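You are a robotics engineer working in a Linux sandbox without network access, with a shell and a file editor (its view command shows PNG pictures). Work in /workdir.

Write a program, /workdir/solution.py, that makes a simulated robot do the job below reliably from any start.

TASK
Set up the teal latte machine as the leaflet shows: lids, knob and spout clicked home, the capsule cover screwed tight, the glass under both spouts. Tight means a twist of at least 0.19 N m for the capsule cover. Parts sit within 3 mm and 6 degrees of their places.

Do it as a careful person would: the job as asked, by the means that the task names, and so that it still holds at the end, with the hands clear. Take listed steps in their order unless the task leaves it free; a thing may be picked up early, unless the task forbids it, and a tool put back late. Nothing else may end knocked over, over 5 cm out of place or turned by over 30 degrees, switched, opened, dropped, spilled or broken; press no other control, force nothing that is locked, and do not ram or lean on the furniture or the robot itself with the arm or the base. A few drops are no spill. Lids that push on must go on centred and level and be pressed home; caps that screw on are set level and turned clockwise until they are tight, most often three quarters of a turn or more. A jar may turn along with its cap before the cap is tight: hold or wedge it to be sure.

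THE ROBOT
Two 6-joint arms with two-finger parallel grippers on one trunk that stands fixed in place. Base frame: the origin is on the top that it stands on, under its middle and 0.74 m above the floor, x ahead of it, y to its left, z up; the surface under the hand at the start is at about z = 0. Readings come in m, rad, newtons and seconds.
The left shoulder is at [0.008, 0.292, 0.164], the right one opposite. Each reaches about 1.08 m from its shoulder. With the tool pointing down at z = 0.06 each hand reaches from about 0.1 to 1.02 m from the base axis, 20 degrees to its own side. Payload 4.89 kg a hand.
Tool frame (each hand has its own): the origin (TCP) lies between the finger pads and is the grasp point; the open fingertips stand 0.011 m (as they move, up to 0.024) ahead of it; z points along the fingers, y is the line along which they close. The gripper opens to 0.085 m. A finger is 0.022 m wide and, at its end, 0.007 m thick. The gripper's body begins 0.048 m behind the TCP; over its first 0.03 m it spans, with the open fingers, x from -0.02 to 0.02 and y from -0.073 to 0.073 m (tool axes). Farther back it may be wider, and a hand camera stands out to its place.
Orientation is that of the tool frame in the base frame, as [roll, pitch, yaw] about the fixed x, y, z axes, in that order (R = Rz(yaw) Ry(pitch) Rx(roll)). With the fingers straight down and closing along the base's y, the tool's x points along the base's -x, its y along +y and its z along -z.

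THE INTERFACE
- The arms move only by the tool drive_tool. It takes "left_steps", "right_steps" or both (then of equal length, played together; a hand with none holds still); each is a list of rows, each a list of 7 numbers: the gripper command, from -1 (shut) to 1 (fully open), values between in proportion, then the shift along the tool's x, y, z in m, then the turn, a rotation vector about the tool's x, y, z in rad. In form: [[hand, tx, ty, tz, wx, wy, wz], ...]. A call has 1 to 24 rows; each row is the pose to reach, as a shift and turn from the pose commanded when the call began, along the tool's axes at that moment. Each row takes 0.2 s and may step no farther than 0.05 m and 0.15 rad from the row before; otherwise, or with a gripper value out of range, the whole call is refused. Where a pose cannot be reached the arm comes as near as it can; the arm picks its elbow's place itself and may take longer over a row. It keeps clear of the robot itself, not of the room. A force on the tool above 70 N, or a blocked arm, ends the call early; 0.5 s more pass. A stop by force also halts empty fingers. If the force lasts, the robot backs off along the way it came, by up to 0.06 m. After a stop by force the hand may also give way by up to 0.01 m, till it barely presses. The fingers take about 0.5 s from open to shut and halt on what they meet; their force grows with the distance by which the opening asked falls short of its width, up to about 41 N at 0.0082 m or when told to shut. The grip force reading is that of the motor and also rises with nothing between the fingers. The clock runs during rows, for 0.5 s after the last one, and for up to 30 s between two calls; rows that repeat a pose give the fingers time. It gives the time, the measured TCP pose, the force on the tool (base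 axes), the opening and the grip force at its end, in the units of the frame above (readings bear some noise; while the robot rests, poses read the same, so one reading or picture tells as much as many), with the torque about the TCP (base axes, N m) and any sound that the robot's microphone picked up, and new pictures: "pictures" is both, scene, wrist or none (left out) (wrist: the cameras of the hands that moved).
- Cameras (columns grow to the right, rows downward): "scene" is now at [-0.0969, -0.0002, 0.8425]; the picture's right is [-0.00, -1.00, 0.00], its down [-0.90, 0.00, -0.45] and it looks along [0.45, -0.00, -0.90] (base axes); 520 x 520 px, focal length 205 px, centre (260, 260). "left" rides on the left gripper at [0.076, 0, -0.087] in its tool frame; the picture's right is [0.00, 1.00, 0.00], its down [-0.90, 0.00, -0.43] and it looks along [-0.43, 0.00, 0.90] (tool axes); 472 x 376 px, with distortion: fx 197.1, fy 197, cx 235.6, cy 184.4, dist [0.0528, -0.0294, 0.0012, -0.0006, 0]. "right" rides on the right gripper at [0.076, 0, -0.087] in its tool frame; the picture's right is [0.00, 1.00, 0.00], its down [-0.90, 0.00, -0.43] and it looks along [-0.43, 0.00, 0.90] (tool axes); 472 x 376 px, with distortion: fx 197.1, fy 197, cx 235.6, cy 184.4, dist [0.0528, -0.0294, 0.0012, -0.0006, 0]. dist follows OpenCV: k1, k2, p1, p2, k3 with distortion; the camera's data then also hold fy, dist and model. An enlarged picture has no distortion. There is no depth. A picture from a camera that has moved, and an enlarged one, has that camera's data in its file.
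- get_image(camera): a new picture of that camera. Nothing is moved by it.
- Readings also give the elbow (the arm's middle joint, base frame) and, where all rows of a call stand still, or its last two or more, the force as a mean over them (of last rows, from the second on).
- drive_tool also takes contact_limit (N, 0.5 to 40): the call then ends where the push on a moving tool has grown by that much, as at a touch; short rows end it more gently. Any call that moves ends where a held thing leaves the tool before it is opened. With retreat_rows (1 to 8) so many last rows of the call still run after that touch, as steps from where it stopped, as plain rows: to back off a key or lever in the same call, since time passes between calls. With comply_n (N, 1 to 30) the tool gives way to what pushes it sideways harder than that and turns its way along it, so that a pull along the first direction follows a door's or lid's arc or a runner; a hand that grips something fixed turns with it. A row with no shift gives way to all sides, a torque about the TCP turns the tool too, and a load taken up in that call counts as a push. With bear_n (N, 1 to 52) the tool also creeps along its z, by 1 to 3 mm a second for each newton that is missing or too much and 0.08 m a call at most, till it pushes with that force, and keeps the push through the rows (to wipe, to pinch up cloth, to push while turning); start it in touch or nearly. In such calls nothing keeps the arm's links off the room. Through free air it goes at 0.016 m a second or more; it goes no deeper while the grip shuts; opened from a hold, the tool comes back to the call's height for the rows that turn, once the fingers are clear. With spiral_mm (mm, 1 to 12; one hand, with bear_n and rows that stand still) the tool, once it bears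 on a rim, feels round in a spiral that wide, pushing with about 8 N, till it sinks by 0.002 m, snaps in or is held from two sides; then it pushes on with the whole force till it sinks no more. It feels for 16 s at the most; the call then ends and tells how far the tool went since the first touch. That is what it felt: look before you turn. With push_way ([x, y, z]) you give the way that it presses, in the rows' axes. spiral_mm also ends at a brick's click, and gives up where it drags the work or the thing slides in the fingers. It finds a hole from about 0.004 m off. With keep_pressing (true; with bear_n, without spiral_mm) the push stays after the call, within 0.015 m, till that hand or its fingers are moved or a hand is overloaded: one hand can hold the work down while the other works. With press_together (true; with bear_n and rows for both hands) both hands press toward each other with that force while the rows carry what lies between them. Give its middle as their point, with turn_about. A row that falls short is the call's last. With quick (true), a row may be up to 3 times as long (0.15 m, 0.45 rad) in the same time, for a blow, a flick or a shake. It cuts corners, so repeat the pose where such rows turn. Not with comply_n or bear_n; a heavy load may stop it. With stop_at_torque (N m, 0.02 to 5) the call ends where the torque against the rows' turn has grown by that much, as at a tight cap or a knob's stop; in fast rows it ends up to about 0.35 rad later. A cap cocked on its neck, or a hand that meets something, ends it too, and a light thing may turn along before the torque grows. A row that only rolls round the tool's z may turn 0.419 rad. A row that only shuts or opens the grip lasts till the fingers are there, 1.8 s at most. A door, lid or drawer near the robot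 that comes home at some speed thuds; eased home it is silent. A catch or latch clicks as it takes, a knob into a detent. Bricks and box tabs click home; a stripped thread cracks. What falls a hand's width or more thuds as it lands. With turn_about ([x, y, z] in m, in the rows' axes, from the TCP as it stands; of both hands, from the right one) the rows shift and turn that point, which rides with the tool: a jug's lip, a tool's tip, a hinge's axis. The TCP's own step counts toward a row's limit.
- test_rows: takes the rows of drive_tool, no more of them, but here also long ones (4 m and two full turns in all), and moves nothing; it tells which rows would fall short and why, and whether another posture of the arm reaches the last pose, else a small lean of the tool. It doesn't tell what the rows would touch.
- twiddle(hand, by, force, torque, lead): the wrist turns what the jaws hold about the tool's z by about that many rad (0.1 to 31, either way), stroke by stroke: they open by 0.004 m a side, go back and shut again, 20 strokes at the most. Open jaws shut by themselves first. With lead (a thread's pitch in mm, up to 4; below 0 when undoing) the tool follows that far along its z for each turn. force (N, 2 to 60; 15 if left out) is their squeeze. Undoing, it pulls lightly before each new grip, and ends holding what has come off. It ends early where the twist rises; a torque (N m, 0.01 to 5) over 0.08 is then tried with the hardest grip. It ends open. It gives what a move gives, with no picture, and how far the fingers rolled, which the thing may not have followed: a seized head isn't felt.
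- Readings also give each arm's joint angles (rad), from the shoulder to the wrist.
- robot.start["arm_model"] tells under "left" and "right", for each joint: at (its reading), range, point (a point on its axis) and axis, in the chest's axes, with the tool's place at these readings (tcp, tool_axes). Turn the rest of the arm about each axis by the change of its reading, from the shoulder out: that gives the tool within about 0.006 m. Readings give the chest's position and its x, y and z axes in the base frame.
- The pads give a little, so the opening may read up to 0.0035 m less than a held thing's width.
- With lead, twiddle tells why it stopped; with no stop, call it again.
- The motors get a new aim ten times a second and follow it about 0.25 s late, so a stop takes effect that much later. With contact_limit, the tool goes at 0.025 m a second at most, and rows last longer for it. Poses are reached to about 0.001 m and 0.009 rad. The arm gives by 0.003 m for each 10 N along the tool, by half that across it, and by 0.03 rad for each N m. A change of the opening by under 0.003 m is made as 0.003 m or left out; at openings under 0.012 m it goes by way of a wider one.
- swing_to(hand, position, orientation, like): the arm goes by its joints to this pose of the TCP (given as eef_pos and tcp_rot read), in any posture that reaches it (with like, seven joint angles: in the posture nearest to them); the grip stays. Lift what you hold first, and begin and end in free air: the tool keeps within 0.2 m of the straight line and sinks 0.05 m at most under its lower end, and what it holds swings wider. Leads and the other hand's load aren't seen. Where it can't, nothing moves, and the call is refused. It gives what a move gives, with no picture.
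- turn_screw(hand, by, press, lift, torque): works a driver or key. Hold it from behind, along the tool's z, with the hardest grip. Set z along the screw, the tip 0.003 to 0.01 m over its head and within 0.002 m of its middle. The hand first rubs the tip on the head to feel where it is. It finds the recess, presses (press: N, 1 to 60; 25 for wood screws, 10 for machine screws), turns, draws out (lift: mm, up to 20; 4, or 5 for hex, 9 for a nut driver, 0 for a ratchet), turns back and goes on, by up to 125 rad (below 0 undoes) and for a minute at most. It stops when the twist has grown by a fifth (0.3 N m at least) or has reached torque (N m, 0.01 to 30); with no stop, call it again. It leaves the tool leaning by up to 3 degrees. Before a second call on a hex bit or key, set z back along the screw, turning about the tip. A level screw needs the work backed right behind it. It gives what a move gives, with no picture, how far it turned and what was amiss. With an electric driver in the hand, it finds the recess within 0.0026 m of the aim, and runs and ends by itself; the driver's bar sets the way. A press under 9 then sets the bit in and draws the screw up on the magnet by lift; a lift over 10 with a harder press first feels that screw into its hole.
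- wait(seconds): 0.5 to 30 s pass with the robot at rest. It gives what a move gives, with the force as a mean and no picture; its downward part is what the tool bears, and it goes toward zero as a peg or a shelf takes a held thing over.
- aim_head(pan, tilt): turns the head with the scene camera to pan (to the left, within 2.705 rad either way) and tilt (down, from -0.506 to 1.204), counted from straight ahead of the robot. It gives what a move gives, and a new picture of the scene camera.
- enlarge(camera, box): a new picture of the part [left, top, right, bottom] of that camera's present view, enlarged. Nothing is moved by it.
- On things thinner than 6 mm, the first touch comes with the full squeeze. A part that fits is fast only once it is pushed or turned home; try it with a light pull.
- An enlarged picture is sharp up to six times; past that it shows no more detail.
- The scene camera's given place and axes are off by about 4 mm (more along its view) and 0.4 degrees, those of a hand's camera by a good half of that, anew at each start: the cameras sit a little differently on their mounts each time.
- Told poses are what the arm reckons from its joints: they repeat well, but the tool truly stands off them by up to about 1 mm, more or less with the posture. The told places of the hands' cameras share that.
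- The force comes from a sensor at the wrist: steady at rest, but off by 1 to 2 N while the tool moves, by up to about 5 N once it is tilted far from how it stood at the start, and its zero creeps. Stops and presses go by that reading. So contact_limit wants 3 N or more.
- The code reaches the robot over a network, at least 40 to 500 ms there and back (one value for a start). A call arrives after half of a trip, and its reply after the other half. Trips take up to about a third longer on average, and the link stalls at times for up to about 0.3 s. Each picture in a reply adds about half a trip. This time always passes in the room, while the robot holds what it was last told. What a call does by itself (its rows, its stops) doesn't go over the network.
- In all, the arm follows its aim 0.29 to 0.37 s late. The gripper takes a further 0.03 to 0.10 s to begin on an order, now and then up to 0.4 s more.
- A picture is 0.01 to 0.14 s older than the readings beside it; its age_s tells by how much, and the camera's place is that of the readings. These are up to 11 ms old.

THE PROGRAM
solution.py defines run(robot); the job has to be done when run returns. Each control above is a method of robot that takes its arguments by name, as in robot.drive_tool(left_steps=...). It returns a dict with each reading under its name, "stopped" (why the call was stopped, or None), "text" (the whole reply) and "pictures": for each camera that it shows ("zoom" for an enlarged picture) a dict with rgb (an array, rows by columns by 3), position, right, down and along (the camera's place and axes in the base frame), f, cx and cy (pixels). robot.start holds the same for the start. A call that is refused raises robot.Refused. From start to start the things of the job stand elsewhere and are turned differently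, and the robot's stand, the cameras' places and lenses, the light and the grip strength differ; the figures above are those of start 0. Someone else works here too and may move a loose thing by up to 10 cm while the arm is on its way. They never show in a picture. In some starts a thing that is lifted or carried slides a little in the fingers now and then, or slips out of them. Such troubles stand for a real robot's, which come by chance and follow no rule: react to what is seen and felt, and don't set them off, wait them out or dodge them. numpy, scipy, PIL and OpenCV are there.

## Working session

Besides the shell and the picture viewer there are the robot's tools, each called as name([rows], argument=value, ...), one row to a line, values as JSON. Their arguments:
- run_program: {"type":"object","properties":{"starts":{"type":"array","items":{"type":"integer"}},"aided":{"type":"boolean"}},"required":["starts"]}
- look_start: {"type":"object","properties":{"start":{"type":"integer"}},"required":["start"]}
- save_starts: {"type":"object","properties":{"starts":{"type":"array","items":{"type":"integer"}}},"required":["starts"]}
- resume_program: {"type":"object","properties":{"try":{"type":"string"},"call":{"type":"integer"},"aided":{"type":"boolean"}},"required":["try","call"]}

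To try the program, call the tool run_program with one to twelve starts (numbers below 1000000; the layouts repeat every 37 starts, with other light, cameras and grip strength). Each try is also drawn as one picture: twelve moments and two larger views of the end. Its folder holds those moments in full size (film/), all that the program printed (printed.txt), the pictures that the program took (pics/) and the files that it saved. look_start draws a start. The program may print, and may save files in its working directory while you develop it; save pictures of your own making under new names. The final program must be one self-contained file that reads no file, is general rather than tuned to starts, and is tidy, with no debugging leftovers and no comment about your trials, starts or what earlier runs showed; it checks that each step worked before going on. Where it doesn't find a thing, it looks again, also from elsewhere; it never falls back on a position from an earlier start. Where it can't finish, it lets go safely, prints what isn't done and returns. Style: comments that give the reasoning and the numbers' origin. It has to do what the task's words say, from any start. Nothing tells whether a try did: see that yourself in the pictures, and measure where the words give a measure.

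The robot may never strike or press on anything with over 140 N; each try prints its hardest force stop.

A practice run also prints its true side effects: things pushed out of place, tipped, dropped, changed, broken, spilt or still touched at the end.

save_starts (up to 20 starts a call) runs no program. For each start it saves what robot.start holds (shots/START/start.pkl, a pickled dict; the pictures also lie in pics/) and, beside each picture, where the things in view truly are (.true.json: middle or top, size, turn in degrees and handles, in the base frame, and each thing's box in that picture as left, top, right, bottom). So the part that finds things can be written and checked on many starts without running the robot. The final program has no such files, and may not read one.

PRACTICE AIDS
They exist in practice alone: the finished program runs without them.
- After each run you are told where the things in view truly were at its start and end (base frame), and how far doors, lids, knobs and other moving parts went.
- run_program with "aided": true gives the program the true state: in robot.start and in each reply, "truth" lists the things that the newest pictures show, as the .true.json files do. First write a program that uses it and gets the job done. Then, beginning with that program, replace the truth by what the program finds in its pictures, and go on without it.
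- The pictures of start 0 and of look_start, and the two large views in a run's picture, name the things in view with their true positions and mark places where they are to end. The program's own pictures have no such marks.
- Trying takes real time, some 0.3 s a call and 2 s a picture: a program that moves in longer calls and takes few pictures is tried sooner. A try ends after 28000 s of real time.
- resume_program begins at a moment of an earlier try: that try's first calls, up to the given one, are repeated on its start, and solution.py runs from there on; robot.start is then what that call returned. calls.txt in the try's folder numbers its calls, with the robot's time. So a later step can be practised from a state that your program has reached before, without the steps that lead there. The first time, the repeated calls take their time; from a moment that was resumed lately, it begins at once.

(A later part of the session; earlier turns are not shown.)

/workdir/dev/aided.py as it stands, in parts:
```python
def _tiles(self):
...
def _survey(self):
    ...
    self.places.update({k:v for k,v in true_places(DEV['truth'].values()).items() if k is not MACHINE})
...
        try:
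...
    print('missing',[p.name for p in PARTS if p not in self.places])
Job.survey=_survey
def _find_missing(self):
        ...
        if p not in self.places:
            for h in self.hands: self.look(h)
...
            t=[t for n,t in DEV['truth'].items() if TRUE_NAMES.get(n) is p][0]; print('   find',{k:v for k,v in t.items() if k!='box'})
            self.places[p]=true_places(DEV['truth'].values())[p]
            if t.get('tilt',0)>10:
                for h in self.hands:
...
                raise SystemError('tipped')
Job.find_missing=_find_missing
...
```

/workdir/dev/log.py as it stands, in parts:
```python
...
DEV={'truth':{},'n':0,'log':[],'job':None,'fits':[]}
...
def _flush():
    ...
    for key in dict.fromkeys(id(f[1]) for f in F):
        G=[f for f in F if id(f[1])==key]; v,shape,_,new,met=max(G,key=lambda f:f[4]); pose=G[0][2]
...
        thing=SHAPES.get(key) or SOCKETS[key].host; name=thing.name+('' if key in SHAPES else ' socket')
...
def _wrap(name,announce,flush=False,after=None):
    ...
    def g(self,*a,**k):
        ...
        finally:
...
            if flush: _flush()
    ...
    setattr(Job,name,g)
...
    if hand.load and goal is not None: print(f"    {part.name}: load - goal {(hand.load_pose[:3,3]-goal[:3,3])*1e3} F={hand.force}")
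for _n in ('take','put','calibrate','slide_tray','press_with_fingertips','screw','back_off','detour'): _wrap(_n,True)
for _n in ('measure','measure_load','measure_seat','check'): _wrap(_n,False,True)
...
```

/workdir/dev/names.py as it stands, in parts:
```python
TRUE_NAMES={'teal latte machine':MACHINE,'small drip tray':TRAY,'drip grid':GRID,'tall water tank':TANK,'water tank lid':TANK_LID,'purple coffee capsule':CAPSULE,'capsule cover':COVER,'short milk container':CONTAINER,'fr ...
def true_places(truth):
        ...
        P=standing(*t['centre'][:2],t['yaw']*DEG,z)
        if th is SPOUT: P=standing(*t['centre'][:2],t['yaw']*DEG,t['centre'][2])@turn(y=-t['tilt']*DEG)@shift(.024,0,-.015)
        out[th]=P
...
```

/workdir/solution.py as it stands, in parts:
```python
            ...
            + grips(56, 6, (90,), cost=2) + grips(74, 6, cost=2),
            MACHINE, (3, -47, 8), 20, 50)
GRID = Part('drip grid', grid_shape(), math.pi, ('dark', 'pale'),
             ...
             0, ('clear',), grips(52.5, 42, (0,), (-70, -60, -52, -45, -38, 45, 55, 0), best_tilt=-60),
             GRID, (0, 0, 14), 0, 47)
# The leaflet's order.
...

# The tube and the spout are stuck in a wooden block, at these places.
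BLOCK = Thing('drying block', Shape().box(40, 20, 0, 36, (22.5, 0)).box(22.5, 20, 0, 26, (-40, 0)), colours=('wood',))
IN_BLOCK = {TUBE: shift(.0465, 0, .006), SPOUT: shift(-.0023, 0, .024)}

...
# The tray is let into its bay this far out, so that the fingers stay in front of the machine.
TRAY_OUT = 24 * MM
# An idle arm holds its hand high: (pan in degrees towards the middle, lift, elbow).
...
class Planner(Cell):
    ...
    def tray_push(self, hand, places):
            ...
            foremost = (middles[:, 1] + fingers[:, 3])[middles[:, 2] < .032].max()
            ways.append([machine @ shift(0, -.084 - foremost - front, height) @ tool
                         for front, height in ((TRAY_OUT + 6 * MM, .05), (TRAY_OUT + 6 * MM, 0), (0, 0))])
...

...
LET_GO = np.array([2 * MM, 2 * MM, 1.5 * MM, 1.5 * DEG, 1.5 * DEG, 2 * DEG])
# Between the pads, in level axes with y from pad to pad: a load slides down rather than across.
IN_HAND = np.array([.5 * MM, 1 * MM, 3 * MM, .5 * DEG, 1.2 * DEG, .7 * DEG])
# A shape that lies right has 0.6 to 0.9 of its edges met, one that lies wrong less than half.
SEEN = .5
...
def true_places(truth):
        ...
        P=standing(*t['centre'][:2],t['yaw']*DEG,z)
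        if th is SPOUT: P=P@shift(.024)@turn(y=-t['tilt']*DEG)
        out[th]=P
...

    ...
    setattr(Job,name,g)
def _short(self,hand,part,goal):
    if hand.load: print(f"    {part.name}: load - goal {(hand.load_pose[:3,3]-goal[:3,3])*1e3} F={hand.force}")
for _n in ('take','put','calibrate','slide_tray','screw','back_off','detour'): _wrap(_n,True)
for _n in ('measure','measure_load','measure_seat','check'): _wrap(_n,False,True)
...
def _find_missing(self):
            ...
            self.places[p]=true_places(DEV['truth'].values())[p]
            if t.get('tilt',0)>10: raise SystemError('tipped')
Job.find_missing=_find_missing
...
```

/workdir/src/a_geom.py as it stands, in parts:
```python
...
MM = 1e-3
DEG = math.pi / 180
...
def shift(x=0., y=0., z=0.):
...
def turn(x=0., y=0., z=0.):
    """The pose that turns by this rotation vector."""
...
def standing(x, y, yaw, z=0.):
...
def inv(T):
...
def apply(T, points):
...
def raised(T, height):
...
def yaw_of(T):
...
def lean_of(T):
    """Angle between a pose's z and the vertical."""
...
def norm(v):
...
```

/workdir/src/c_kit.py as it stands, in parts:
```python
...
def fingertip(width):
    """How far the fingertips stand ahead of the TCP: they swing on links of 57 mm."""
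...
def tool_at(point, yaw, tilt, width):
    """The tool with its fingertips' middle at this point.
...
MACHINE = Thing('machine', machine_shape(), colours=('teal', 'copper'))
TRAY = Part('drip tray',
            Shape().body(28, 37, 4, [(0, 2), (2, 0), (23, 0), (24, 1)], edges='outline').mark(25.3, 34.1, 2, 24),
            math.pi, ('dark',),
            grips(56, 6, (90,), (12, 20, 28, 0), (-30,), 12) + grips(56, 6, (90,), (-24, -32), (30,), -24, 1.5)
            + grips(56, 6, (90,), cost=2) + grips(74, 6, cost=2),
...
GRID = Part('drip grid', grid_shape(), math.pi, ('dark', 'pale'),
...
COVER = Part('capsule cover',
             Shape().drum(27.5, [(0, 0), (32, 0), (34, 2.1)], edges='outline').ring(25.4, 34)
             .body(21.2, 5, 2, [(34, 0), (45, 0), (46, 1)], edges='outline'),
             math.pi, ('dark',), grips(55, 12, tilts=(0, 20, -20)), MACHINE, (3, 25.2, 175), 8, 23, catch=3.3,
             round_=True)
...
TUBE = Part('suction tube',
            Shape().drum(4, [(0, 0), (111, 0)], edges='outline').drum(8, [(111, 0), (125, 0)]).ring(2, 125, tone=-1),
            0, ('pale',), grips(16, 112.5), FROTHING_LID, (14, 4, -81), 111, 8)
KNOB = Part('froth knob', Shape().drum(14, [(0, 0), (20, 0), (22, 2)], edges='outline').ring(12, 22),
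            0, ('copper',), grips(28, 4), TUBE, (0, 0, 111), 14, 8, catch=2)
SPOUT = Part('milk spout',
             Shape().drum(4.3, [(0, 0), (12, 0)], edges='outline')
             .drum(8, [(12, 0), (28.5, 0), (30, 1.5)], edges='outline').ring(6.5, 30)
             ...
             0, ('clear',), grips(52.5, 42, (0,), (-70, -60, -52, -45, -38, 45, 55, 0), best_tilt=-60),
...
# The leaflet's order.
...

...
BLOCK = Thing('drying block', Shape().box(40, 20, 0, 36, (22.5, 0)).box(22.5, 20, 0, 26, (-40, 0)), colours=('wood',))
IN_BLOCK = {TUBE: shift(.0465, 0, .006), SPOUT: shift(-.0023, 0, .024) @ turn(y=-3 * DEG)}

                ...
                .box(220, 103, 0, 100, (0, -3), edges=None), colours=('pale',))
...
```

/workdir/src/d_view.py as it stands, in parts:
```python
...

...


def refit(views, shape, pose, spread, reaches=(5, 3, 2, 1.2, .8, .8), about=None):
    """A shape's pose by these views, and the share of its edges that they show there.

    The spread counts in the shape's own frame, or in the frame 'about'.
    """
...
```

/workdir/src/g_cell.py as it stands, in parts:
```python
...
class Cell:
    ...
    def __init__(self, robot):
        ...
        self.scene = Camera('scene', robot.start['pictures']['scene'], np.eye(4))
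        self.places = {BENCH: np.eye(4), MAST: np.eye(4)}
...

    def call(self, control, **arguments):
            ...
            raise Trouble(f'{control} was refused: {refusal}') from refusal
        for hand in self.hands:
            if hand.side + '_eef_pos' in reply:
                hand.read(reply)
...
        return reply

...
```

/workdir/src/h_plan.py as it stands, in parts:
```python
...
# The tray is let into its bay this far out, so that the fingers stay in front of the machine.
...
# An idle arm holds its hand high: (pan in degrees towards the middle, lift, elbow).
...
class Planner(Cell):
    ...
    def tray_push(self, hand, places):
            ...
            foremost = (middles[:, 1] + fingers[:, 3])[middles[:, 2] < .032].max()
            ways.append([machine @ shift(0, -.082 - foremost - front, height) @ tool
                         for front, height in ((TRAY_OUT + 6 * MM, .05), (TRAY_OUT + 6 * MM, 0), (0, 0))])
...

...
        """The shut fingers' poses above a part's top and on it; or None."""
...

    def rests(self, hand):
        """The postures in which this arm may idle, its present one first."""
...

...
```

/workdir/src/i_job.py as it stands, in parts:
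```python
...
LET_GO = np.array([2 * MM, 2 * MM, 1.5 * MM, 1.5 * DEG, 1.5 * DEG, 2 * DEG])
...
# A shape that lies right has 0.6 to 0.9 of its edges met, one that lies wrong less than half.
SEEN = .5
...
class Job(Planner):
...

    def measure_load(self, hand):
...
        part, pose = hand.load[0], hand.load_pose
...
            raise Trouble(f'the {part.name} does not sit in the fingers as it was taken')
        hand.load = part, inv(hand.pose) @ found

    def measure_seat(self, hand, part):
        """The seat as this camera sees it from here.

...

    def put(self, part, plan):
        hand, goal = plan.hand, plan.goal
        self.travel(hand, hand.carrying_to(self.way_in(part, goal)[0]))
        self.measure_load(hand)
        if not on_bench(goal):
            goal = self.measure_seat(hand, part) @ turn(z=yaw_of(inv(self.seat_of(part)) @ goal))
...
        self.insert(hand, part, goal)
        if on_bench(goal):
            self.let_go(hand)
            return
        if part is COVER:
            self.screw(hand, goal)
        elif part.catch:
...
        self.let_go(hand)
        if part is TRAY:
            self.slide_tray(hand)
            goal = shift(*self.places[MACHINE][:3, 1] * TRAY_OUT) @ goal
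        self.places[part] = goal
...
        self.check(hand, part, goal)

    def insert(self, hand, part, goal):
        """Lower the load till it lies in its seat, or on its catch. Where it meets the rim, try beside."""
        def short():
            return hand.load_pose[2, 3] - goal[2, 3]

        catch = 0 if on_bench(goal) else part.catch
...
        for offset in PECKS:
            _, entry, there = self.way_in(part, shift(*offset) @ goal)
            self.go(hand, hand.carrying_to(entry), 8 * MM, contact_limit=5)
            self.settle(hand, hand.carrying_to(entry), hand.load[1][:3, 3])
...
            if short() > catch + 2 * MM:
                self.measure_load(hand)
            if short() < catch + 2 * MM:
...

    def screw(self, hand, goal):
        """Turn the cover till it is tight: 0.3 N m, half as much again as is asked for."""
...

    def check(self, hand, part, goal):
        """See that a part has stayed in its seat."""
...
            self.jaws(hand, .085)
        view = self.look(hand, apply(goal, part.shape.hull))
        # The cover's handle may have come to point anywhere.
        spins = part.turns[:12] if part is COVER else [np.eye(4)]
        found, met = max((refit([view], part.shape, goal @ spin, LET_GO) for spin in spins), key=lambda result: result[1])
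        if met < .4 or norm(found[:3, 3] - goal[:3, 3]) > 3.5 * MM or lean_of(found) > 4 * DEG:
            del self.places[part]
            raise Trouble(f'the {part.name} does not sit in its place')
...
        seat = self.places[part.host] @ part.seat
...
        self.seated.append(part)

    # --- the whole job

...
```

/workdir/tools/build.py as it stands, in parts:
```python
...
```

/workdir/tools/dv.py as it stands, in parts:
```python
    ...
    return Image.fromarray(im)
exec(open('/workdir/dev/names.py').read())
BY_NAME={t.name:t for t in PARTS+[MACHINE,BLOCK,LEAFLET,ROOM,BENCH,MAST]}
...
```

```bash
cd /workdir && python3 - <<'E'
import re
def sub(path,a,b,n=1):
    s=open(path).read(); assert s.count(a)>=1,(path,a); open(path,'w').write(s.replace(a,b,n))
sub('dev/names.py',"P=P@shift(.024)@turn(y=-t['tilt']*DEG)","P=standing(*t['centre'][:2],t['yaw']*DEG,t['centre'][2])@turn(y=-t['tilt']*DEG)@shift(.024,0,-.015)")
sub('src/c_kit.py',"SPOUT: shift(-.0023, 0, .024)}","SPOUT: shift(-.0023, 0, .024) @ turn(y=-3 * DEG)}")
sub('src/c_kit.py',"# The tube and the spout are stuck in a wooden block, at these places.","# The tube and the spout are stuck in a wooden block, at these places; the spout sags in its hole.")
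sub('src/c_kit.py',"MACHINE, (3, -47, 8), 20, 50)","MACHINE, (3, -45, 8), 20, 50)")
sub('src/c_kit.py',"GRID, (0, 0, 14), 0, 47)","GRID, (0, -1, 14), 0, 47)")
sub('src/h_plan.py',"-.084 - foremost","-.082 - foremost")
sub('src/h_plan.py',"TRAY_OUT = 24 * MM","TRAY_OUT = 26 * MM")
sub('src/g_cell.py',"""        for hand in self.hands:
            if hand.side + '_eef_pos' in reply:
                hand.read(reply)
""","""        for hand in self.hands:
            if hand.side + '_eef_pos' in reply:
                hand.read(reply)
        self.clicked |= 'snap' in reply['text']
""")
sub('src/g_cell.py',"""        self.places = {BENCH: np.eye(4), MAST: np.eye(4)}
""","""        self.places = {BENCH: np.eye(4), MAST: np.eye(4)}
        self.clicked = False
""")
sub('src/h_plan.py',"""    def rests(self, hand):""","""    def fingertip_press(self, hand, part):
        \"\"\"The shut fingers' poses above a part's top and on it; or None.\"\"\"
        top, ways = apply(self.places[part], (0, 0, part.height)), []
        for tilt, yaw in itertools.product((0, 12, -12, 25, -25), range(0, 360, 30)):
            # A tilted hand presses with the lower corner of its pads, 11 mm off their middle.
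            tool = tool_at(top, yaw * DEG, tilt * DEG, 0) @ shift(x=-11 * MM * np.sign(tilt))
            ways.append([raised(tool, .03), tool])
        gaps = Space(hand, without(self.places, part), self.other(hand), self.other(hand).joints).line_gaps(ways, 0)
        costs = np.arange(len(ways)) // 12 + .2 * np.abs(hand.solve([way[0] for way in ways]) - hand.joints).sum(1)
        costs = np.where(gaps > 3 * MM, costs + .01 / np.maximum(gaps, 1e-4), np.inf)
        return ways[costs.argmin()] if np.isfinite(costs.min()) else None

    def rests(self, hand):""")
s=open('src/i_job.py').read()
a=s.index("    def measure_load(self, hand):"); b=s.index("    def measure_seat(")
s=s[:a]+'''    def measure_load(self, hand):
        """See how the load sits in the fingers; it may have slid anywhere between the pads."""
        part, pose = hand.load[0], hand.load_pose
        view = self.look(hand, apply(pose, part.shape.hull), .02)
        pads = hand.pose @ shift(z=fingertip(hand.width) - 7 * MM)
        slid = [pads @ shift(x * MM, 0, z * MM) @ inv(pads) @ pose
                for x in np.arange(-12, 13, 2) for z in np.arange(-8, 23, 2)]
        slid.sort(key=lambda guess: -support([view], part.shape, guess, 1.5 * MM))
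        pads[:3, :3] = turn(z=math.atan2(-pads[0, 1], pads[1, 1]))[:3, :3]
        fits = [refit([view], part.shape, guess, spread, (2.5, 1.5, 1, .8, .8), pads)
                for guess, spread in [(pose, IN_HAND)] + [(guess, SLID) for guess in slid[:4]]]
        # A free fit always meets a few more edges, so it has to win clearly.
        found, met = max(fits[1:], key=lambda result: result[1])
        if met < fits[0][1] + .05:
            found, met = fits[0]
        if met < .45:
            raise Trouble(f'the {part.name} does not sit in the fingers as it was taken')
        hand.load = part, inv(hand.pose) @ found

'''+s[b:]
s=s.replace('''# Between the pads, in level axes with y from pad to pad: a load slides down rather than across.
IN_HAND = np.array([.5 * MM, 1 * MM, 3 * MM, .5 * DEG, 1.2 * DEG, .7 * DEG])
''','''# Between the pads, in level axes with y from pad to pad: as it was taken, and after it has slid.
IN_HAND = np.array([.4 * MM, .6 * MM, .5 * MM, .4 * DEG, .3 * DEG, .5 * DEG])
SLID = np.array([2 * MM, .6 * MM, 2 * MM, .4 * DEG, 2.5 * DEG, .5 * DEG])
''')
a=s.index("    def put(self, part, plan):"); b=s.index("    def screw(")
s=s[:a]+'''    def put(self, part, plan):
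        hand, goal = plan.hand, plan.goal
        self.travel(hand, hand.carrying_to(self.way_in(part, goal)[0]))
        self.measure_load(hand)
        if not on_bench(goal):
            goal = self.measure_seat(hand, part) @ turn(z=yaw_of(inv(self.seat_of(part)) @ goal))
        self.clicked = False
        self.insert(hand, part, goal)
        if on_bench(goal):
            self.let_go(hand)
            return
        if part is COVER:
            self.screw(hand, goal)
        elif part.catch:
            # The pads hold some 25 N along them before they slide.
            self.press(hand, 18)
        self.let_go(hand)
        if part is TRAY:
            self.slide_tray(hand)
            goal = shift(*self.places[MACHINE][:3, 1] * TRAY_OUT) @ goal
        self.places[part] = goal
        if part.catch and part is not COVER and not self.clicked:
            self.press_with_fingertips(hand, part)
        self.check(hand, part, goal)

    def insert(self, hand, part, goal):
        """Lower the load till it lies in its seat, or on its catch. Where it meets the rim, try beside."""
        def short():
            return hand.load_pose[2, 3] - goal[2, 3]

        catch = 0 if on_bench(goal) else part.catch
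        # A push on the rim of a wide part would tip it in the fingers; a thin stem may rub as it goes in.
        limit = 7 if part in (TUBE, KNOB, SPOUT) and not on_bench(goal) else 4
        for offset in PECKS:
            _, entry, there = self.way_in(part, shift(*offset) @ goal)
            self.go(hand, hand.carrying_to(entry), 8 * MM, contact_limit=5)
            self.settle(hand, hand.carrying_to(entry), hand.load[1][:3, 3])
            self.line(hand, hand.carrying_to(raised(there, -3 * MM)), 1.5 * MM, contact_limit=limit)
            if short() > catch + 2 * MM:
                self.measure_load(hand)
            if short() < catch + 2 * MM:
                return
            self.go(hand, raised(hand.pose, entry[2, 3] - hand.load_pose[2, 3]), 5 * MM)
        raise Trouble(f'the {part.name} does not go into its seat')

    def press(self, hand, force):
        """Push down till there is a click or this force. The arm gives, so that 3 mm add 7 N."""
        start, free, asked = hand.pose, hand.force[2], 0
        while not self.clicked and hand.force[2] - free < force and asked < (force / 2 + 3) * MM:
            asked += 3 * MM
            if self.drive(hand, [raised(hand.pose, -k * MM) for k in (1, 2, 3, 3, 3)])['stopped']:
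                return
        if asked:
            self.go(hand, raised(hand.pose, asked - (start[2, 3] - hand.pose[2, 3])), 4 * MM)

    def press_with_fingertips(self, hand, part):
        """Push a part home from above, with more than the 45 N that the stiffest catch takes."""
        way = self.fingertip_press(hand, part)
        if way is None:
            raise Trouble(f'no room to press the {part.name} home')
        self.jaws(hand, 0)
        self.travel(hand, way[0])
        for _ in range(2):
            self.go(hand, raised(way[1], 6 * MM), contact_limit=5)
            self.line(hand, raised(way[1], -4 * MM), 1.5 * MM, contact_limit=4)
            self.press(hand, 50)
            self.go(hand, way[0])
            if self.clicked:
                return
        raise Trouble(f'the {part.name} did not click home')

'''+s[b:]
a=s.index("    def check(self"); b=s.index("    # --- the whole job")
s=s[:a]+'''    def check(self, hand, part, goal):
        """See that a part has stayed in its seat."""
        if hand.opening < .01:
            self.jaws(hand, .085)
        view = self.look(hand, apply(goal, part.shape.hull))
        # The cover's handle may have come to point anywhere.
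        spins = part.turns[:12] if part is COVER else [np.eye(4)]
        found, met = max((refit([view], part.shape, goal @ spin, LET_GO) for spin in spins), key=lambda result: result[1])
        if met < .4 or norm(found[:3, 3] - goal[:3, 3]) > 3.5 * MM or lean_of(found) > 4 * DEG:
            del self.places[part]
            raise Trouble(f'the {part.name} does not sit in its place')
        # What looks the same turned by half counts as unturned, since further seats go by its axes.
        seat = self.places[part.host] @ part.seat
        self.places[part] = seat @ turn(z=yaw_of(inv(seat) @ found) * (part is COVER))
        self.seated.append(part)

'''+s[b:]
open('src/i_job.py','w').write(s)
sub('src/d_view.py','''


def refit(''','''

def support(views, shape, pose, reach):
    """The share of a shape's edges that have an edge of the pictures within reach (m)."""
    matches = [m for m in (match(view, shape, inv(view.pose) @ pose, reach) for view in views) if m]
    near = sum(m['weight'] @ np.exp(-(m['offset'] * m['metres'] / reach) ** 2) for m in matches)
    return near / sum(m['full'].sum() for m in matches) if matches else 0.


def refit(''')
sub('dev/log.py',"'slide_tray','screw'","'slide_tray','press_with_fingertips','screw'")
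sub('dev/log.py',"""def _short(self,hand,part,goal):
    if hand.load: print""","""def _short(self,hand,part,goal=None):
    if hand.load and goal is not None: print""")
sub('dev/log.py',"""v,shape,_,new,met=max(G,key=lambda f:f[4]); pose=G[0][2]""","""v,shape,_,new,met=max(G,key=lambda f:f[4]); pose=G[0][2]
        if DEV.get('was')=='measure_load' and met<G[0][4]+.05: v,shape,_,new,met=G[0]""")
sub('dev/log.py',"            DEV['stage']=old; DEV['all']=was","            DEV['stage']=old; DEV['all']=was; DEV['was']=name")
sub('dev/aided.py',"""    print('missing',""","""    if DEV.get('panel',True):
        sheet=self.places[LEAFLET]@shift(0,-.0925,.1)@turn(x=-28.3*DEG); c=apply(sheet,(.165,0,.048))
        try:
            if self.go_and_see(hand,c,.25,(0,20,-20),(45,35)):
                DEV['stage']='panel'; self.look(hand,apply(sheet,[(.13,0,.03),(.2,0,.07)]),.003); DEV['stage']='survey'
        except Trouble as e: print(e)
    print('missing',""")
sub('dev/aided.py',"if t.get('tilt',0)>10: raise SystemError('tipped')","""if t.get('tilt',0)>10:
                for h in self.hands:
                    if self.go_and_see(h,np.array(t['centre']),.25): self.look(h); self.look(h,np.array([t['centre']]),.08); break
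                raise SystemError('tipped')""")
sub('dev/aided.py',"            for h in self.hands: self.look(h)\n            self.look(None)","            for h in self.hands: self.look(h)\n            self.look(None); DEV['stage']='lost'; _tiles(self)")
E
cat > dev/t17.py <<'E'
exec(open('/workdir/tools/dv.py').read())
import time
REV={v.name:k for k,v in TRUE_NAMES.items()}
for run in sys.argv[1:]:
    L=load_log(run); cnt={}
    for p in L:
        if p['stage']=='measure_load':
            j,h,v=view_of(p); part=h.load[0]; cnt[part]=cnt.get(part,0)+1
            if cnt[part]>2: continue
            j.look=lambda *a: v; pred=h.load_pose; t0=time.time()
            try: j.measure_load(h)
            except Trouble as e: print(e)
            t=p['truth'][REV[part.name]]; c=apply(h.load_pose,(-.024 if part is SPOUT else 0,0,t['size'][2]/2))
            print(run,p['n'],part.name,'moved',(h.load_pose-pred)[:3,3]*1e3,'err',(c-t['centre'])*1e3,'lean',round(lean_of(h.load_pose)/DEG,1),t['tilt'],'%.1fs'%(time.time()-t0))
E
python3 dev/t17.py 008_start9; python3 dev/t2.py q 0 2 6 9 | tail -8
```

```text
008_start9 74 drip tray moved [-0.34  0.01  0.07] err [ 0.85 -1.17  0.22] lean 0.5 0 0.4s
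008_start9 76 drip tray moved [ 4.01  0.62 -5.7 ] err [ 2.67 -0.04 -3.08] lean 0.3 3 0.5s
008_start9 102 drip grid moved [ 0.11 -0.12  0.12] err [-0.85  0.16  0.23] lean 0.4 0 0.6s
008_start9 104 drip grid moved [0.15 0.05 0.03] err [-0.88  0.14  0.33] lean 0.1 0 0.7s
008_start9 125 water tank moved [-0.69  0.07  0.13] err [-0.29  0.31  0.08] lean 0.8 0 0.6s
008_start9 127 water tank moved [ 0.76 -0.1   0.  ] err [-0.71  0.67  0.16] lean 0.4 1 0.6s
008_start9 149 tank lid moved [-1.39  1.77  0.7 ] err [-1.25  0.08  1.35] lean 1.0 0 0.4s
008_start9 151 tank lid moved [0.32 1.86 1.24] err [ 0.04 -0.07  1.2 ] lean 0.4 1 0.5s
008_start9 181 capsule moved [ 0.39  0.43 -0.16] err [-0.48  0.15 -0.19] lean 1.4 0 0.4s
008_start9 183 capsule moved [-0.    0.04 -3.26] err [-0.67 -0.85  0.63] lean 0.8 1 0.4s
008_start9 204 capsule cover moved [-0.03 -0.01 -0.04] err [ 0.11  0.66 -0.66] lean 0.4 0 0.5s
008_start9 206 capsule cover moved [-0.04 -0.01 -0.05] err [-0.27 -0.03 -0.41] lean 0.3 0 0.5s
008_start9 231 milk container moved [-0.83 -0.52  0.29] err [-0.3  -0.96  0.03] lean 0.8 0 0.5s
008_start9 233 milk container moved [ 0.17 -0.01 -0.02] err [ 0.31  0.52 -0.26] lean 0.2 1 0.6s
008_start9 256 frothing lid moved [-0.54  0.05  0.35] err [-0.41 -0.68  0.47] lean 0.6 1 0.6s
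008_start9 259 frothing lid moved [-0.07  0.15 -7.18] err [ 0.57  0.24 -0.27] lean 0.2 0 0.6s
008_start9 283 suction tube moved [-0.1   0.26  0.  ] err [-0.42 -0.07  0.66] lean 0.2 0 0.5s
008_start9 285 suction tube moved [ 0.05 -0.05  0.02] err [0.33 0.24 0.75] lean 0.2 0 0.5s
008_start9 308 froth knob moved [-0.3  -0.39  0.1 ] err [ 0.39 -0.41  0.82] lean 0.1 0 0.4s
008_start9 311 froth knob moved [-0.01  0.05 -0.02] err [-0.96  0.28  0.25] lean 0.3 0 0.4s
008_start9 339 milk spout moved [-0.33  0.09  0.02] err [-0.57 -1.53 -2.33] lean 2.9 3 0.5s
008_start9 341 milk spout moved [-0.02  0.    0.01] err [ 0.26 -1.57 -2.64] lean 0.2 0 0.5s
008_start9 479 glass moved [-0.35 -0.38  0.02] err [-0.43  0.15  1.86] lean 0.8 1 0.5s
008_start9 483 glass moved [ 3.27 -1.62  5.85] err [-0.56  0.48  0.41] lean 1.8 2 0.6s
layout 0 [6, 11] start gaps [array([50.]), array([50.])]
[] 7 s
layout 2 [11, 11] start gaps [array([50.]), array([50.])]
['drip tray for drip tray'] 9 s
layout 6 [11, 11] start gaps [array([50.]), array([50.])]
['glass for drip tray'] 12 s
layout 9 [6, 11] start gaps [array([50.]), array([50.])]
[] 6 s
```

```bash
cd /workdir && python3 - <<'E'
def sub(path,a,b,n=1):
    s=open(path).read(); assert s.count(a)>=1,(path,a); open(path,'w').write(s.replace(a,b,n))
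sub('src/i_job.py',"""        # A free fit always meets a few more edges, so it has to win clearly.
        found, met = max(fits[1:], key=lambda result: result[1])
""","""        # Of two fits that are alike the shorter slide is the likelier, and no slide is likelier still.
        found, met = max(fits[1:], key=lambda result: result[1] - 8 * norm((result[0] - pose)[:3, 3]))
""")
E
python3 dev/t17.py 008_start9 | sed -n '2p;10p;16p;24p'; python3 tools/build.py names log aided
```

```text
008_start9 76 drip tray moved [ 4.01  0.62 -5.7 ] err [ 2.67 -0.04 -3.08] lean 0.3 3 0.6s
008_start9 183 capsule moved [-0.    0.04 -3.26] err [-0.67 -0.85  0.63] lean 0.8 1 0.5s
008_start9 259 frothing lid moved [-0.07  0.15 -7.18] err [ 0.57  0.24 -0.27] lean 0.2 0 0.7s
008_start9 483 glass moved [ 3.27 -1.62  5.85] err [-0.56  0.48  0.41] lean 1.8 2 0.6s
built 1643 lines
```

run_program(starts=[37,38,39,40,41,42,43,44,45,46,47,48], aided=true)

```text
start 37: the program ran to its end; ended at 46 s after 44 calls; force stops 0; side effects: none; picture: runs/009_start37/film.png
truly, at the start (base frame, m): teal latte machine middle [0.373, -0.061, 0.092], turned -94.0 degrees; small drip tray middle [0.122, -0.079, 0.012], turned -168.0 degrees; drip grid middle [0.526, 0.214, 0.007], turned 114.0 degrees; tall water tank middle [0.259, 0.342, 0.07], turned -142.0 degrees; short milk container middle [0.468, -0.384, 0.048], turned 72.0 degrees; suction tube middle [0.273, -0.353, 0.069], turned -79.0 degrees; latte glass middle [0.171, 0.129, 0.038], turned -28.0 degrees; water tank lid middle [0.461, 0.332, 0.013], turned -142.0 degrees; capsule cover middle [0.222, 0.026, 0.023], turned -92.0 degrees; frothing lid middle [0.366, -0.378, 0.015], turned 92.0 degrees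; milk spout middle [0.259, -0.282, 0.038], turned -79.0 degrees; leaflet middle [0.624, -0.07, 0.233], turned -90.0 degrees; letter d middle [0.443, -0.546, 0.038], turned -90.0 degrees; letter e middle [0.443, -0.592, 0.038], turned -90.0 degrees; letter h middle [0.387, -0.546, 0.038], turned -90.0 degrees
truly, at the end (base frame, m): teal latte machine middle [0.421, -0.109, 0.092], turned -93.0 degrees; small drip tray middle [0.122, -0.079, 0.012], turned -168.0 degrees; drip grid middle [0.526, 0.214, 0.007], turned 114.0 degrees; tall water tank middle [0.259, 0.342, 0.07], turned -142.0 degrees; purple coffee capsule middle [0.152, -0.28, 0.013], turned 25.0 degrees; short milk container middle [0.468, -0.384, 0.048], turned 72.0 degrees; suction tube middle [0.273, -0.353, 0.069], turned -79.0 degrees; latte glass middle [0.171, 0.129, 0.038], turned -28.0 degrees; water tank lid middle [0.461, 0.332, 0.013], turned -142.0 degrees; capsule cover middle [0.222, 0.026, 0.023], turned -92.0 degrees; frothing lid middle [0.366, -0.378, 0.015], turned 92.0 degrees; froth knob middle [0.251, -0.424, 0.011], turned -26.0 degrees; milk spout middle [0.259, -0.282, 0.038], turned -79.0 degrees; leaflet middle [0.624, -0.07, 0.233], turned -90.0 degrees; drying block middle [0.264, -0.308, 0.018], turned -79.0 degrees
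#9 == calibrate left
mount [-2.4  -2.73 -2.19] [-0.3  -0.02 -0.09] machine [373.42 -60.77  -0.09] -94.24448751858641
    #27 TRUTH MOVED teal latte machine [0.373, -0.061, 0.092] -> [0.421, -0.109, 0.092] tilt 0
#34 == calibrate right
Traceback (most recent call last):
  File "solution.py", line 1641, in run
    try: Job(robot).work()
         ~~~~~~~~~~~~~~~^^
  File "solution.py", line 1510, in work
    self.survey()
    ~~~~~~~~~~~^^
  File "solution.py", line 1608, in _survey
    self.calibrate(hand)
    ~~~~~~~~~~~~~~^^^^^^
  File "solution.py", line 1583, in g
    try: return f(self,*a,**k)
                ~^^^^^^^^^^^^^
  File "solution.py", line 1291, in calibrate
    raise Trouble(f'the {hand.side} camera does not show the machine where it was found')
<run_path>.Trouble: the right camera does not show the machine where it was found

start 38: the program ran to its end; ended at 610 s after 334 calls; force stops 0; side effects: none; picture: runs/009_start38/film.png
truly, at the start (base frame, m): teal latte machine middle [0.397, -0.015, 0.092], turned -91.0 degrees; small drip tray middle [0.4, 0.21, 0.012], turned 13.0 degrees; drip grid middle [0.138, 0.123, 0.007], turned -12.0 degrees; tall water tank middle [0.337, 0.421, 0.07], turned 115.0 degrees; purple coffee capsule middle [0.449, -0.221, 0.013], turned -43.0 degrees; short milk container middle [0.242, -0.334, 0.048], turned -25.0 degrees; suction tube middle [0.342, -0.299, 0.069], turned -86.0 degrees; latte glass middle [0.223, 0.138, 0.038], turned 163.0 degrees; water tank lid middle [0.509, 0.303, 0.013], turned -126.0 degrees; capsule cover middle [0.265, 0.239, 0.023], turned 126.0 degrees; frothing lid middle [0.221, -0.078, 0.015], turned -42.0 degrees; froth knob middle [0.344,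 -0.417, 0.011], turned -25.0 degrees; milk spout middle [0.337, -0.227, 0.038], turned -86.0 degrees; leaflet middle [0.624, -0.02, 0.233], turned -90.0 degrees; drying block middle [0.339, -0.252, 0.018], turned -86.0 degrees; letter d middle [0.443, -0.496, 0.038], turned -90.0 degrees
truly, at the end (base frame, m): teal latte machine middle [0.397, -0.015, 0.092], turned -91.0 degrees; small drip tray middle [0.352, -0.017, 0.02], turned -91.0 degrees; drip grid middle [0.351, -0.016, 0.033], turned -91.0 degrees; tall water tank middle [0.419, 0.075, 0.082], turned -91.0 degrees; short milk container middle [0.351, -0.11, 0.06], turned -91.0 degrees; suction tube middle [0.354, -0.123, 0.083], turned -46.0 degrees; latte glass middle [0.223, 0.138, 0.038], turned 163.0 degrees; water tank lid middle [0.419, 0.075, 0.159], turned 89.0 degrees; capsule cover middle [0.422, -0.019, 0.198], turned 153.0 degrees; frothing lid middle [0.351, -0.11, 0.116], turned -91.0 degrees; froth knob middle [0.334, -0.392, 0.014], turned 22.0 degrees; milk spout middle [0.337, -0.227, 0.038], turned -86.0 degrees; letter h middle [0.387, -0.496, 0.038], turned -90.0 degrees; letter d middle [0.443, -0.496, 0.038], turned -90.0 degrees; letter i middle [0.387, -0.542, 0.038], turned -90.0 degrees; letter e middle [0.443, -0.542, 0.038], turned -90.0 degrees
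2] w=0.0 ff=39.1 heard: snap
    #284 t=528 drive_tool left p=[ 351.4 -109.4  155. ] F=[-0.1 -0.1  1. ] M=[ 0.02 -0.06  0.03] w=0.0 ff=35.4 
    #287 fit frothing lid met 0.94 moved [ 0.29 -0.88 -0.21] [-0.28 -0.2  -0.06] vs truth [0.25 0.51 0.55] 0.1
#287 == take suction tube [right cost 1.1 tilt 0 w 16]
    #291 fit suction tube met 0.82 moved [-0.4   0.01  0.13] [ 0.02 -0.1   0.  ] vs truth [-0.4   0.01  0.13] 0.0
    #294 fit suction tube met 0.81 moved [-0.34  0.01  0.19] [-0.07 -0.06 -0.04] vs truth [-0.73  0.02  0.32] -0.0
    #297 fit suction tube met 0.74 moved [-0.06  0.18  0.05] [-0.03  0.05 -0.  ] vs truth [-1.09  0.1   0.78] 0.0
#297 == put suction tube [right cost 1.1 tilt 0 w 16]
    #299 fit suction tube met 0.67 moved [ 0.1  -0.05  0.02] [ 0.02 -0.03 -0.  ] vs truth [-0.58 -0.96  0.59] -0.0
    #300 fit frothing lid met 0.91 moved [-0.4  -0.27 -0.03] [-0.02  0.01 -0.21] vs truth [-1.41 -0.09  1.08] -0.0
    #300 fit frothing lid socket met 0.93 moved [-0.02 -0.07  0.  ] [ 0.  0. -0.] vs truth [-1.42 -0.16  1.08] -0.0
    #309 t=582 drive_tool right p=[ 353.6 -123.6  157.4] F=[ 0.7 -0.5  0.7] M=[0.09 0.09 0.01] w=16.1 ff=36.0 stopped in row 11 (right hand): TOUCH
    suction tube: load - goal [ 0.61  0.76 -0.48] F=[ 0.7 -0.5  0.7]
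    #312 fit suction tube met 0.80 moved [-0.    0.09  0.14] [-0.05 -0.11  0.  ] vs truth [-0.81 -1.15  1.22] -0.0
#312 == take froth knob [right cost 3.3 tilt 0 w 28]
    #316 fit froth knob met 0.90 moved [-0.75  0.94  0.08] [-0.01 -0.   -0.05] vs truth [-0.75  0.94  0.08] 0.0
    #319 fit froth knob met 0.80 moved [ 0.21 -0.2   0.19] [-0.   -0.    0.01] vs truth [-0.53  0.74  0.26] -0.0
    #321 t=602 drive_tool right p=[ 343.  -416.1   67.5] F=[ 0.4 -0.5 -0.1] M=[0.06 0.04 0.  ] w=18.5 ff=0.0 stopped in row 7 (right hand): the held thing left the tool; the commanded pose is now the measured one
the froth knob has slipped out of the fingers.
#321 == back_off
   find {'name': 'froth knob', 'centre': [0.334, -0.392, 0.014], 'size': [0.028, 0.028, 0.022], 'yaw': 22.0, 'tilt': 90, 'foot_top_z': [-0.006, 0.034]}
Traceback (most recent call last):
  File "solution.py", line 1641, in run
    try: Job(robot).work()
         ~~~~~~~~~~~~~~~^^
  File "solution.py", line 1512, in work
    self.install(part)
    ~~~~~~~~~~~~^^^^^^
  File "solution.py", line 1494, in install
    self.find_missing()
    ~~~~~~~~~~~~~~~~~^^
  File "solution.py", line 1638, in _find_missing
    raise SystemError('tipped')
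SystemError: tipped

start 39: the program ran to its end; ended at 1099 s after 618 calls; force stops 0; side effects: none; picture: runs/009_start39/film.png
truly, at the start (base frame, m): teal latte machine middle [0.357, 0.035, 0.092], turned -91.0 degrees; small drip tray middle [0.186, 0.398, 0.012], turned -25.0 degrees; drip grid middle [0.174, 0.046, 0.007], turned -155.0 degrees; tall water tank middle [0.413, 0.285, 0.07], turned 167.0 degrees; purple coffee capsule middle [0.182, -0.101, 0.013], turned 102.0 degrees; short milk container middle [0.379, -0.23, 0.048], turned 174.0 degrees; suction tube middle [0.296, -0.272, 0.069], turned -84.0 degrees; latte glass middle [0.074, 0.236, 0.038], turned 91.0 degrees; water tank lid middle [0.36, 0.414, 0.013], turned 68.0 degrees; capsule cover middle [0.193, 0.187, 0.023], turned 152.0 degrees; frothing lid middle [0.143, -0.241, 0.015], turned 161.0 degrees; froth knob middle [0.39, -0.349, 0.011], turned -83.0 degrees; milk spout middle [0.288, -0.2, 0.038], turned -84.0 degrees; leaflet middle [0.579, 0.031, 0.233], turned -90.0 degrees; letter d middle [0.393, -0.446, 0.038], turned -90.0 degrees; letter e middle [0.393, -0.492, 0.038], turned -90.0 degrees
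truly, at the end (base frame, m): teal latte machine middle [0.357, 0.035, 0.092], turned -91.0 degrees; small drip tray middle [0.311, 0.033, 0.02], turned -91.0 degrees; drip grid middle [0.31, 0.034, 0.033], turned 89.0 degrees; tall water tank middle [0.379, 0.124, 0.082], turned 89.0 degrees; short milk container middle [0.31, -0.059, 0.06], turned 89.0 degrees; latte glass middle [0.31, 0.034, 0.078], turned -47.0 degrees; water tank lid middle [0.379, 0.124, 0.159], turned -91.0 degrees; capsule cover middle [0.382, 0.031, 0.198], turned -9.0 degrees; frothing lid middle [0.31, -0.059, 0.116], turned -91.0 degrees; froth knob middle [0.314, -0.073, 0.142], turned 29.0 degrees; milk spout middle [0.298, -0.008, 0.134], turned -91.0 degrees; leaflet middle [0.579, 0.031, 0.233], turned -90.0 degrees
.1 ff=34.9 stopped in row 9 (left hand): TOUCH
    #557 fit milk spout met 0.86 moved [-0.02  0.   -0.03] [-0.    0.02 -0.02] vs truth [ 0.34 -3.27 -2.99] -0.0
    #564 t=1000 drive_tool left p=[296.9 -28.5 169.2] F=[ 0.1 -0.9  0.7] M=[0.13 0.04 0.02] w=16.1 ff=35.3 stopped in row 8 (left hand): TOUCH
    #565 fit milk spout met 0.87 moved [-0.01 -0.01 -0.01] [ 0.    0.02 -0.04] vs truth [ 0.37 -3.58 -3.19] -0.0
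    #572 t=1012 drive_tool left p=[296.5 -29.7 169.2] F=[ 0.4 -0.4  0.7] M=[0.06 0.08 0.01] w=16.1 ff=35.3 stopped in row 10 (left hand): TOUCH
    #573 fit milk spout met 0.87 moved [-0.   -0.   -0.01] [-0.    0.02 -0.02] vs truth [-0.03 -2.78 -3.21] -0.0
    #580 t=1025 drive_tool left p=[297.3 -30.3 169.4] F=[ 0.2 -0.9  0.8] M=[0.11 0.04 0.01] w=16.1 ff=34.9 stopped in row 10 (left hand): TOUCH
    #581 fit milk spout met 0.86 moved [ 0.02 -0.01 -0.01] [-0.    0.02 -0.01] vs truth [-0.21 -3.48 -3.01] -0.0
    milk spout: load - goal [-0.78 -2.47 -2.51] F=[ 0.4 -1.4  1.7]
    #589 t=1040 drive_tool left p=[297.9 -31.5 158.4] F=[-0.3 -1.5  7.6] M=[0.04 0.01 0.01] w=16.1 ff=35.0 
    #590 t=1042 drive_tool left p=[297.8 -32.2 157.1] F=[-1.1 -2.7 11.9] M=[0.1  0.05 0.01] w=16.1 ff=35.4 heard: snap
    #591 t=1044 drive_tool left p=[297.8 -31.8 157.3] F=[ 0.5 -2.3  2.8] M=[-0.08  0.04  0.01] w=16.1 ff=35.0 
    #594 fit milk spout met 0.81 moved [-0.09 -0.55 -0.08] [-0.01  0.2   0.71] vs truth [ 0.47 -0.76  0.72] 0.8
#594 == take glass [left cost 3.6 tilt -60 w 52]
    #597 fit glass met 0.87 moved [ 0.36 -0.13  1.11] [ 0.02 -0.03 -0.38] vs truth [ 0.36 -0.13  1.11] 0.0
    #600 fit glass met 0.85 moved [ 0.07 -0.09  0.06] [-0.01  0.01  0.08] vs truth [ 0.43 -0.22  1.17] 0.0
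    #603 fit glass met 0.77 moved [ 0.83  0.01 -5.45] [-0.49  0.45 -0.06] vs truth [1.24 0.04 1.64] -0.0
#603 == put glass [left cost 3.6 tilt -60 w 52]
    #606 fit glass met 0.65 moved [-0.25 -0.12  0.1 ] [-0.18 -0.02 -0.02] vs truth [-0.44 -0.17  2.12] 0.0
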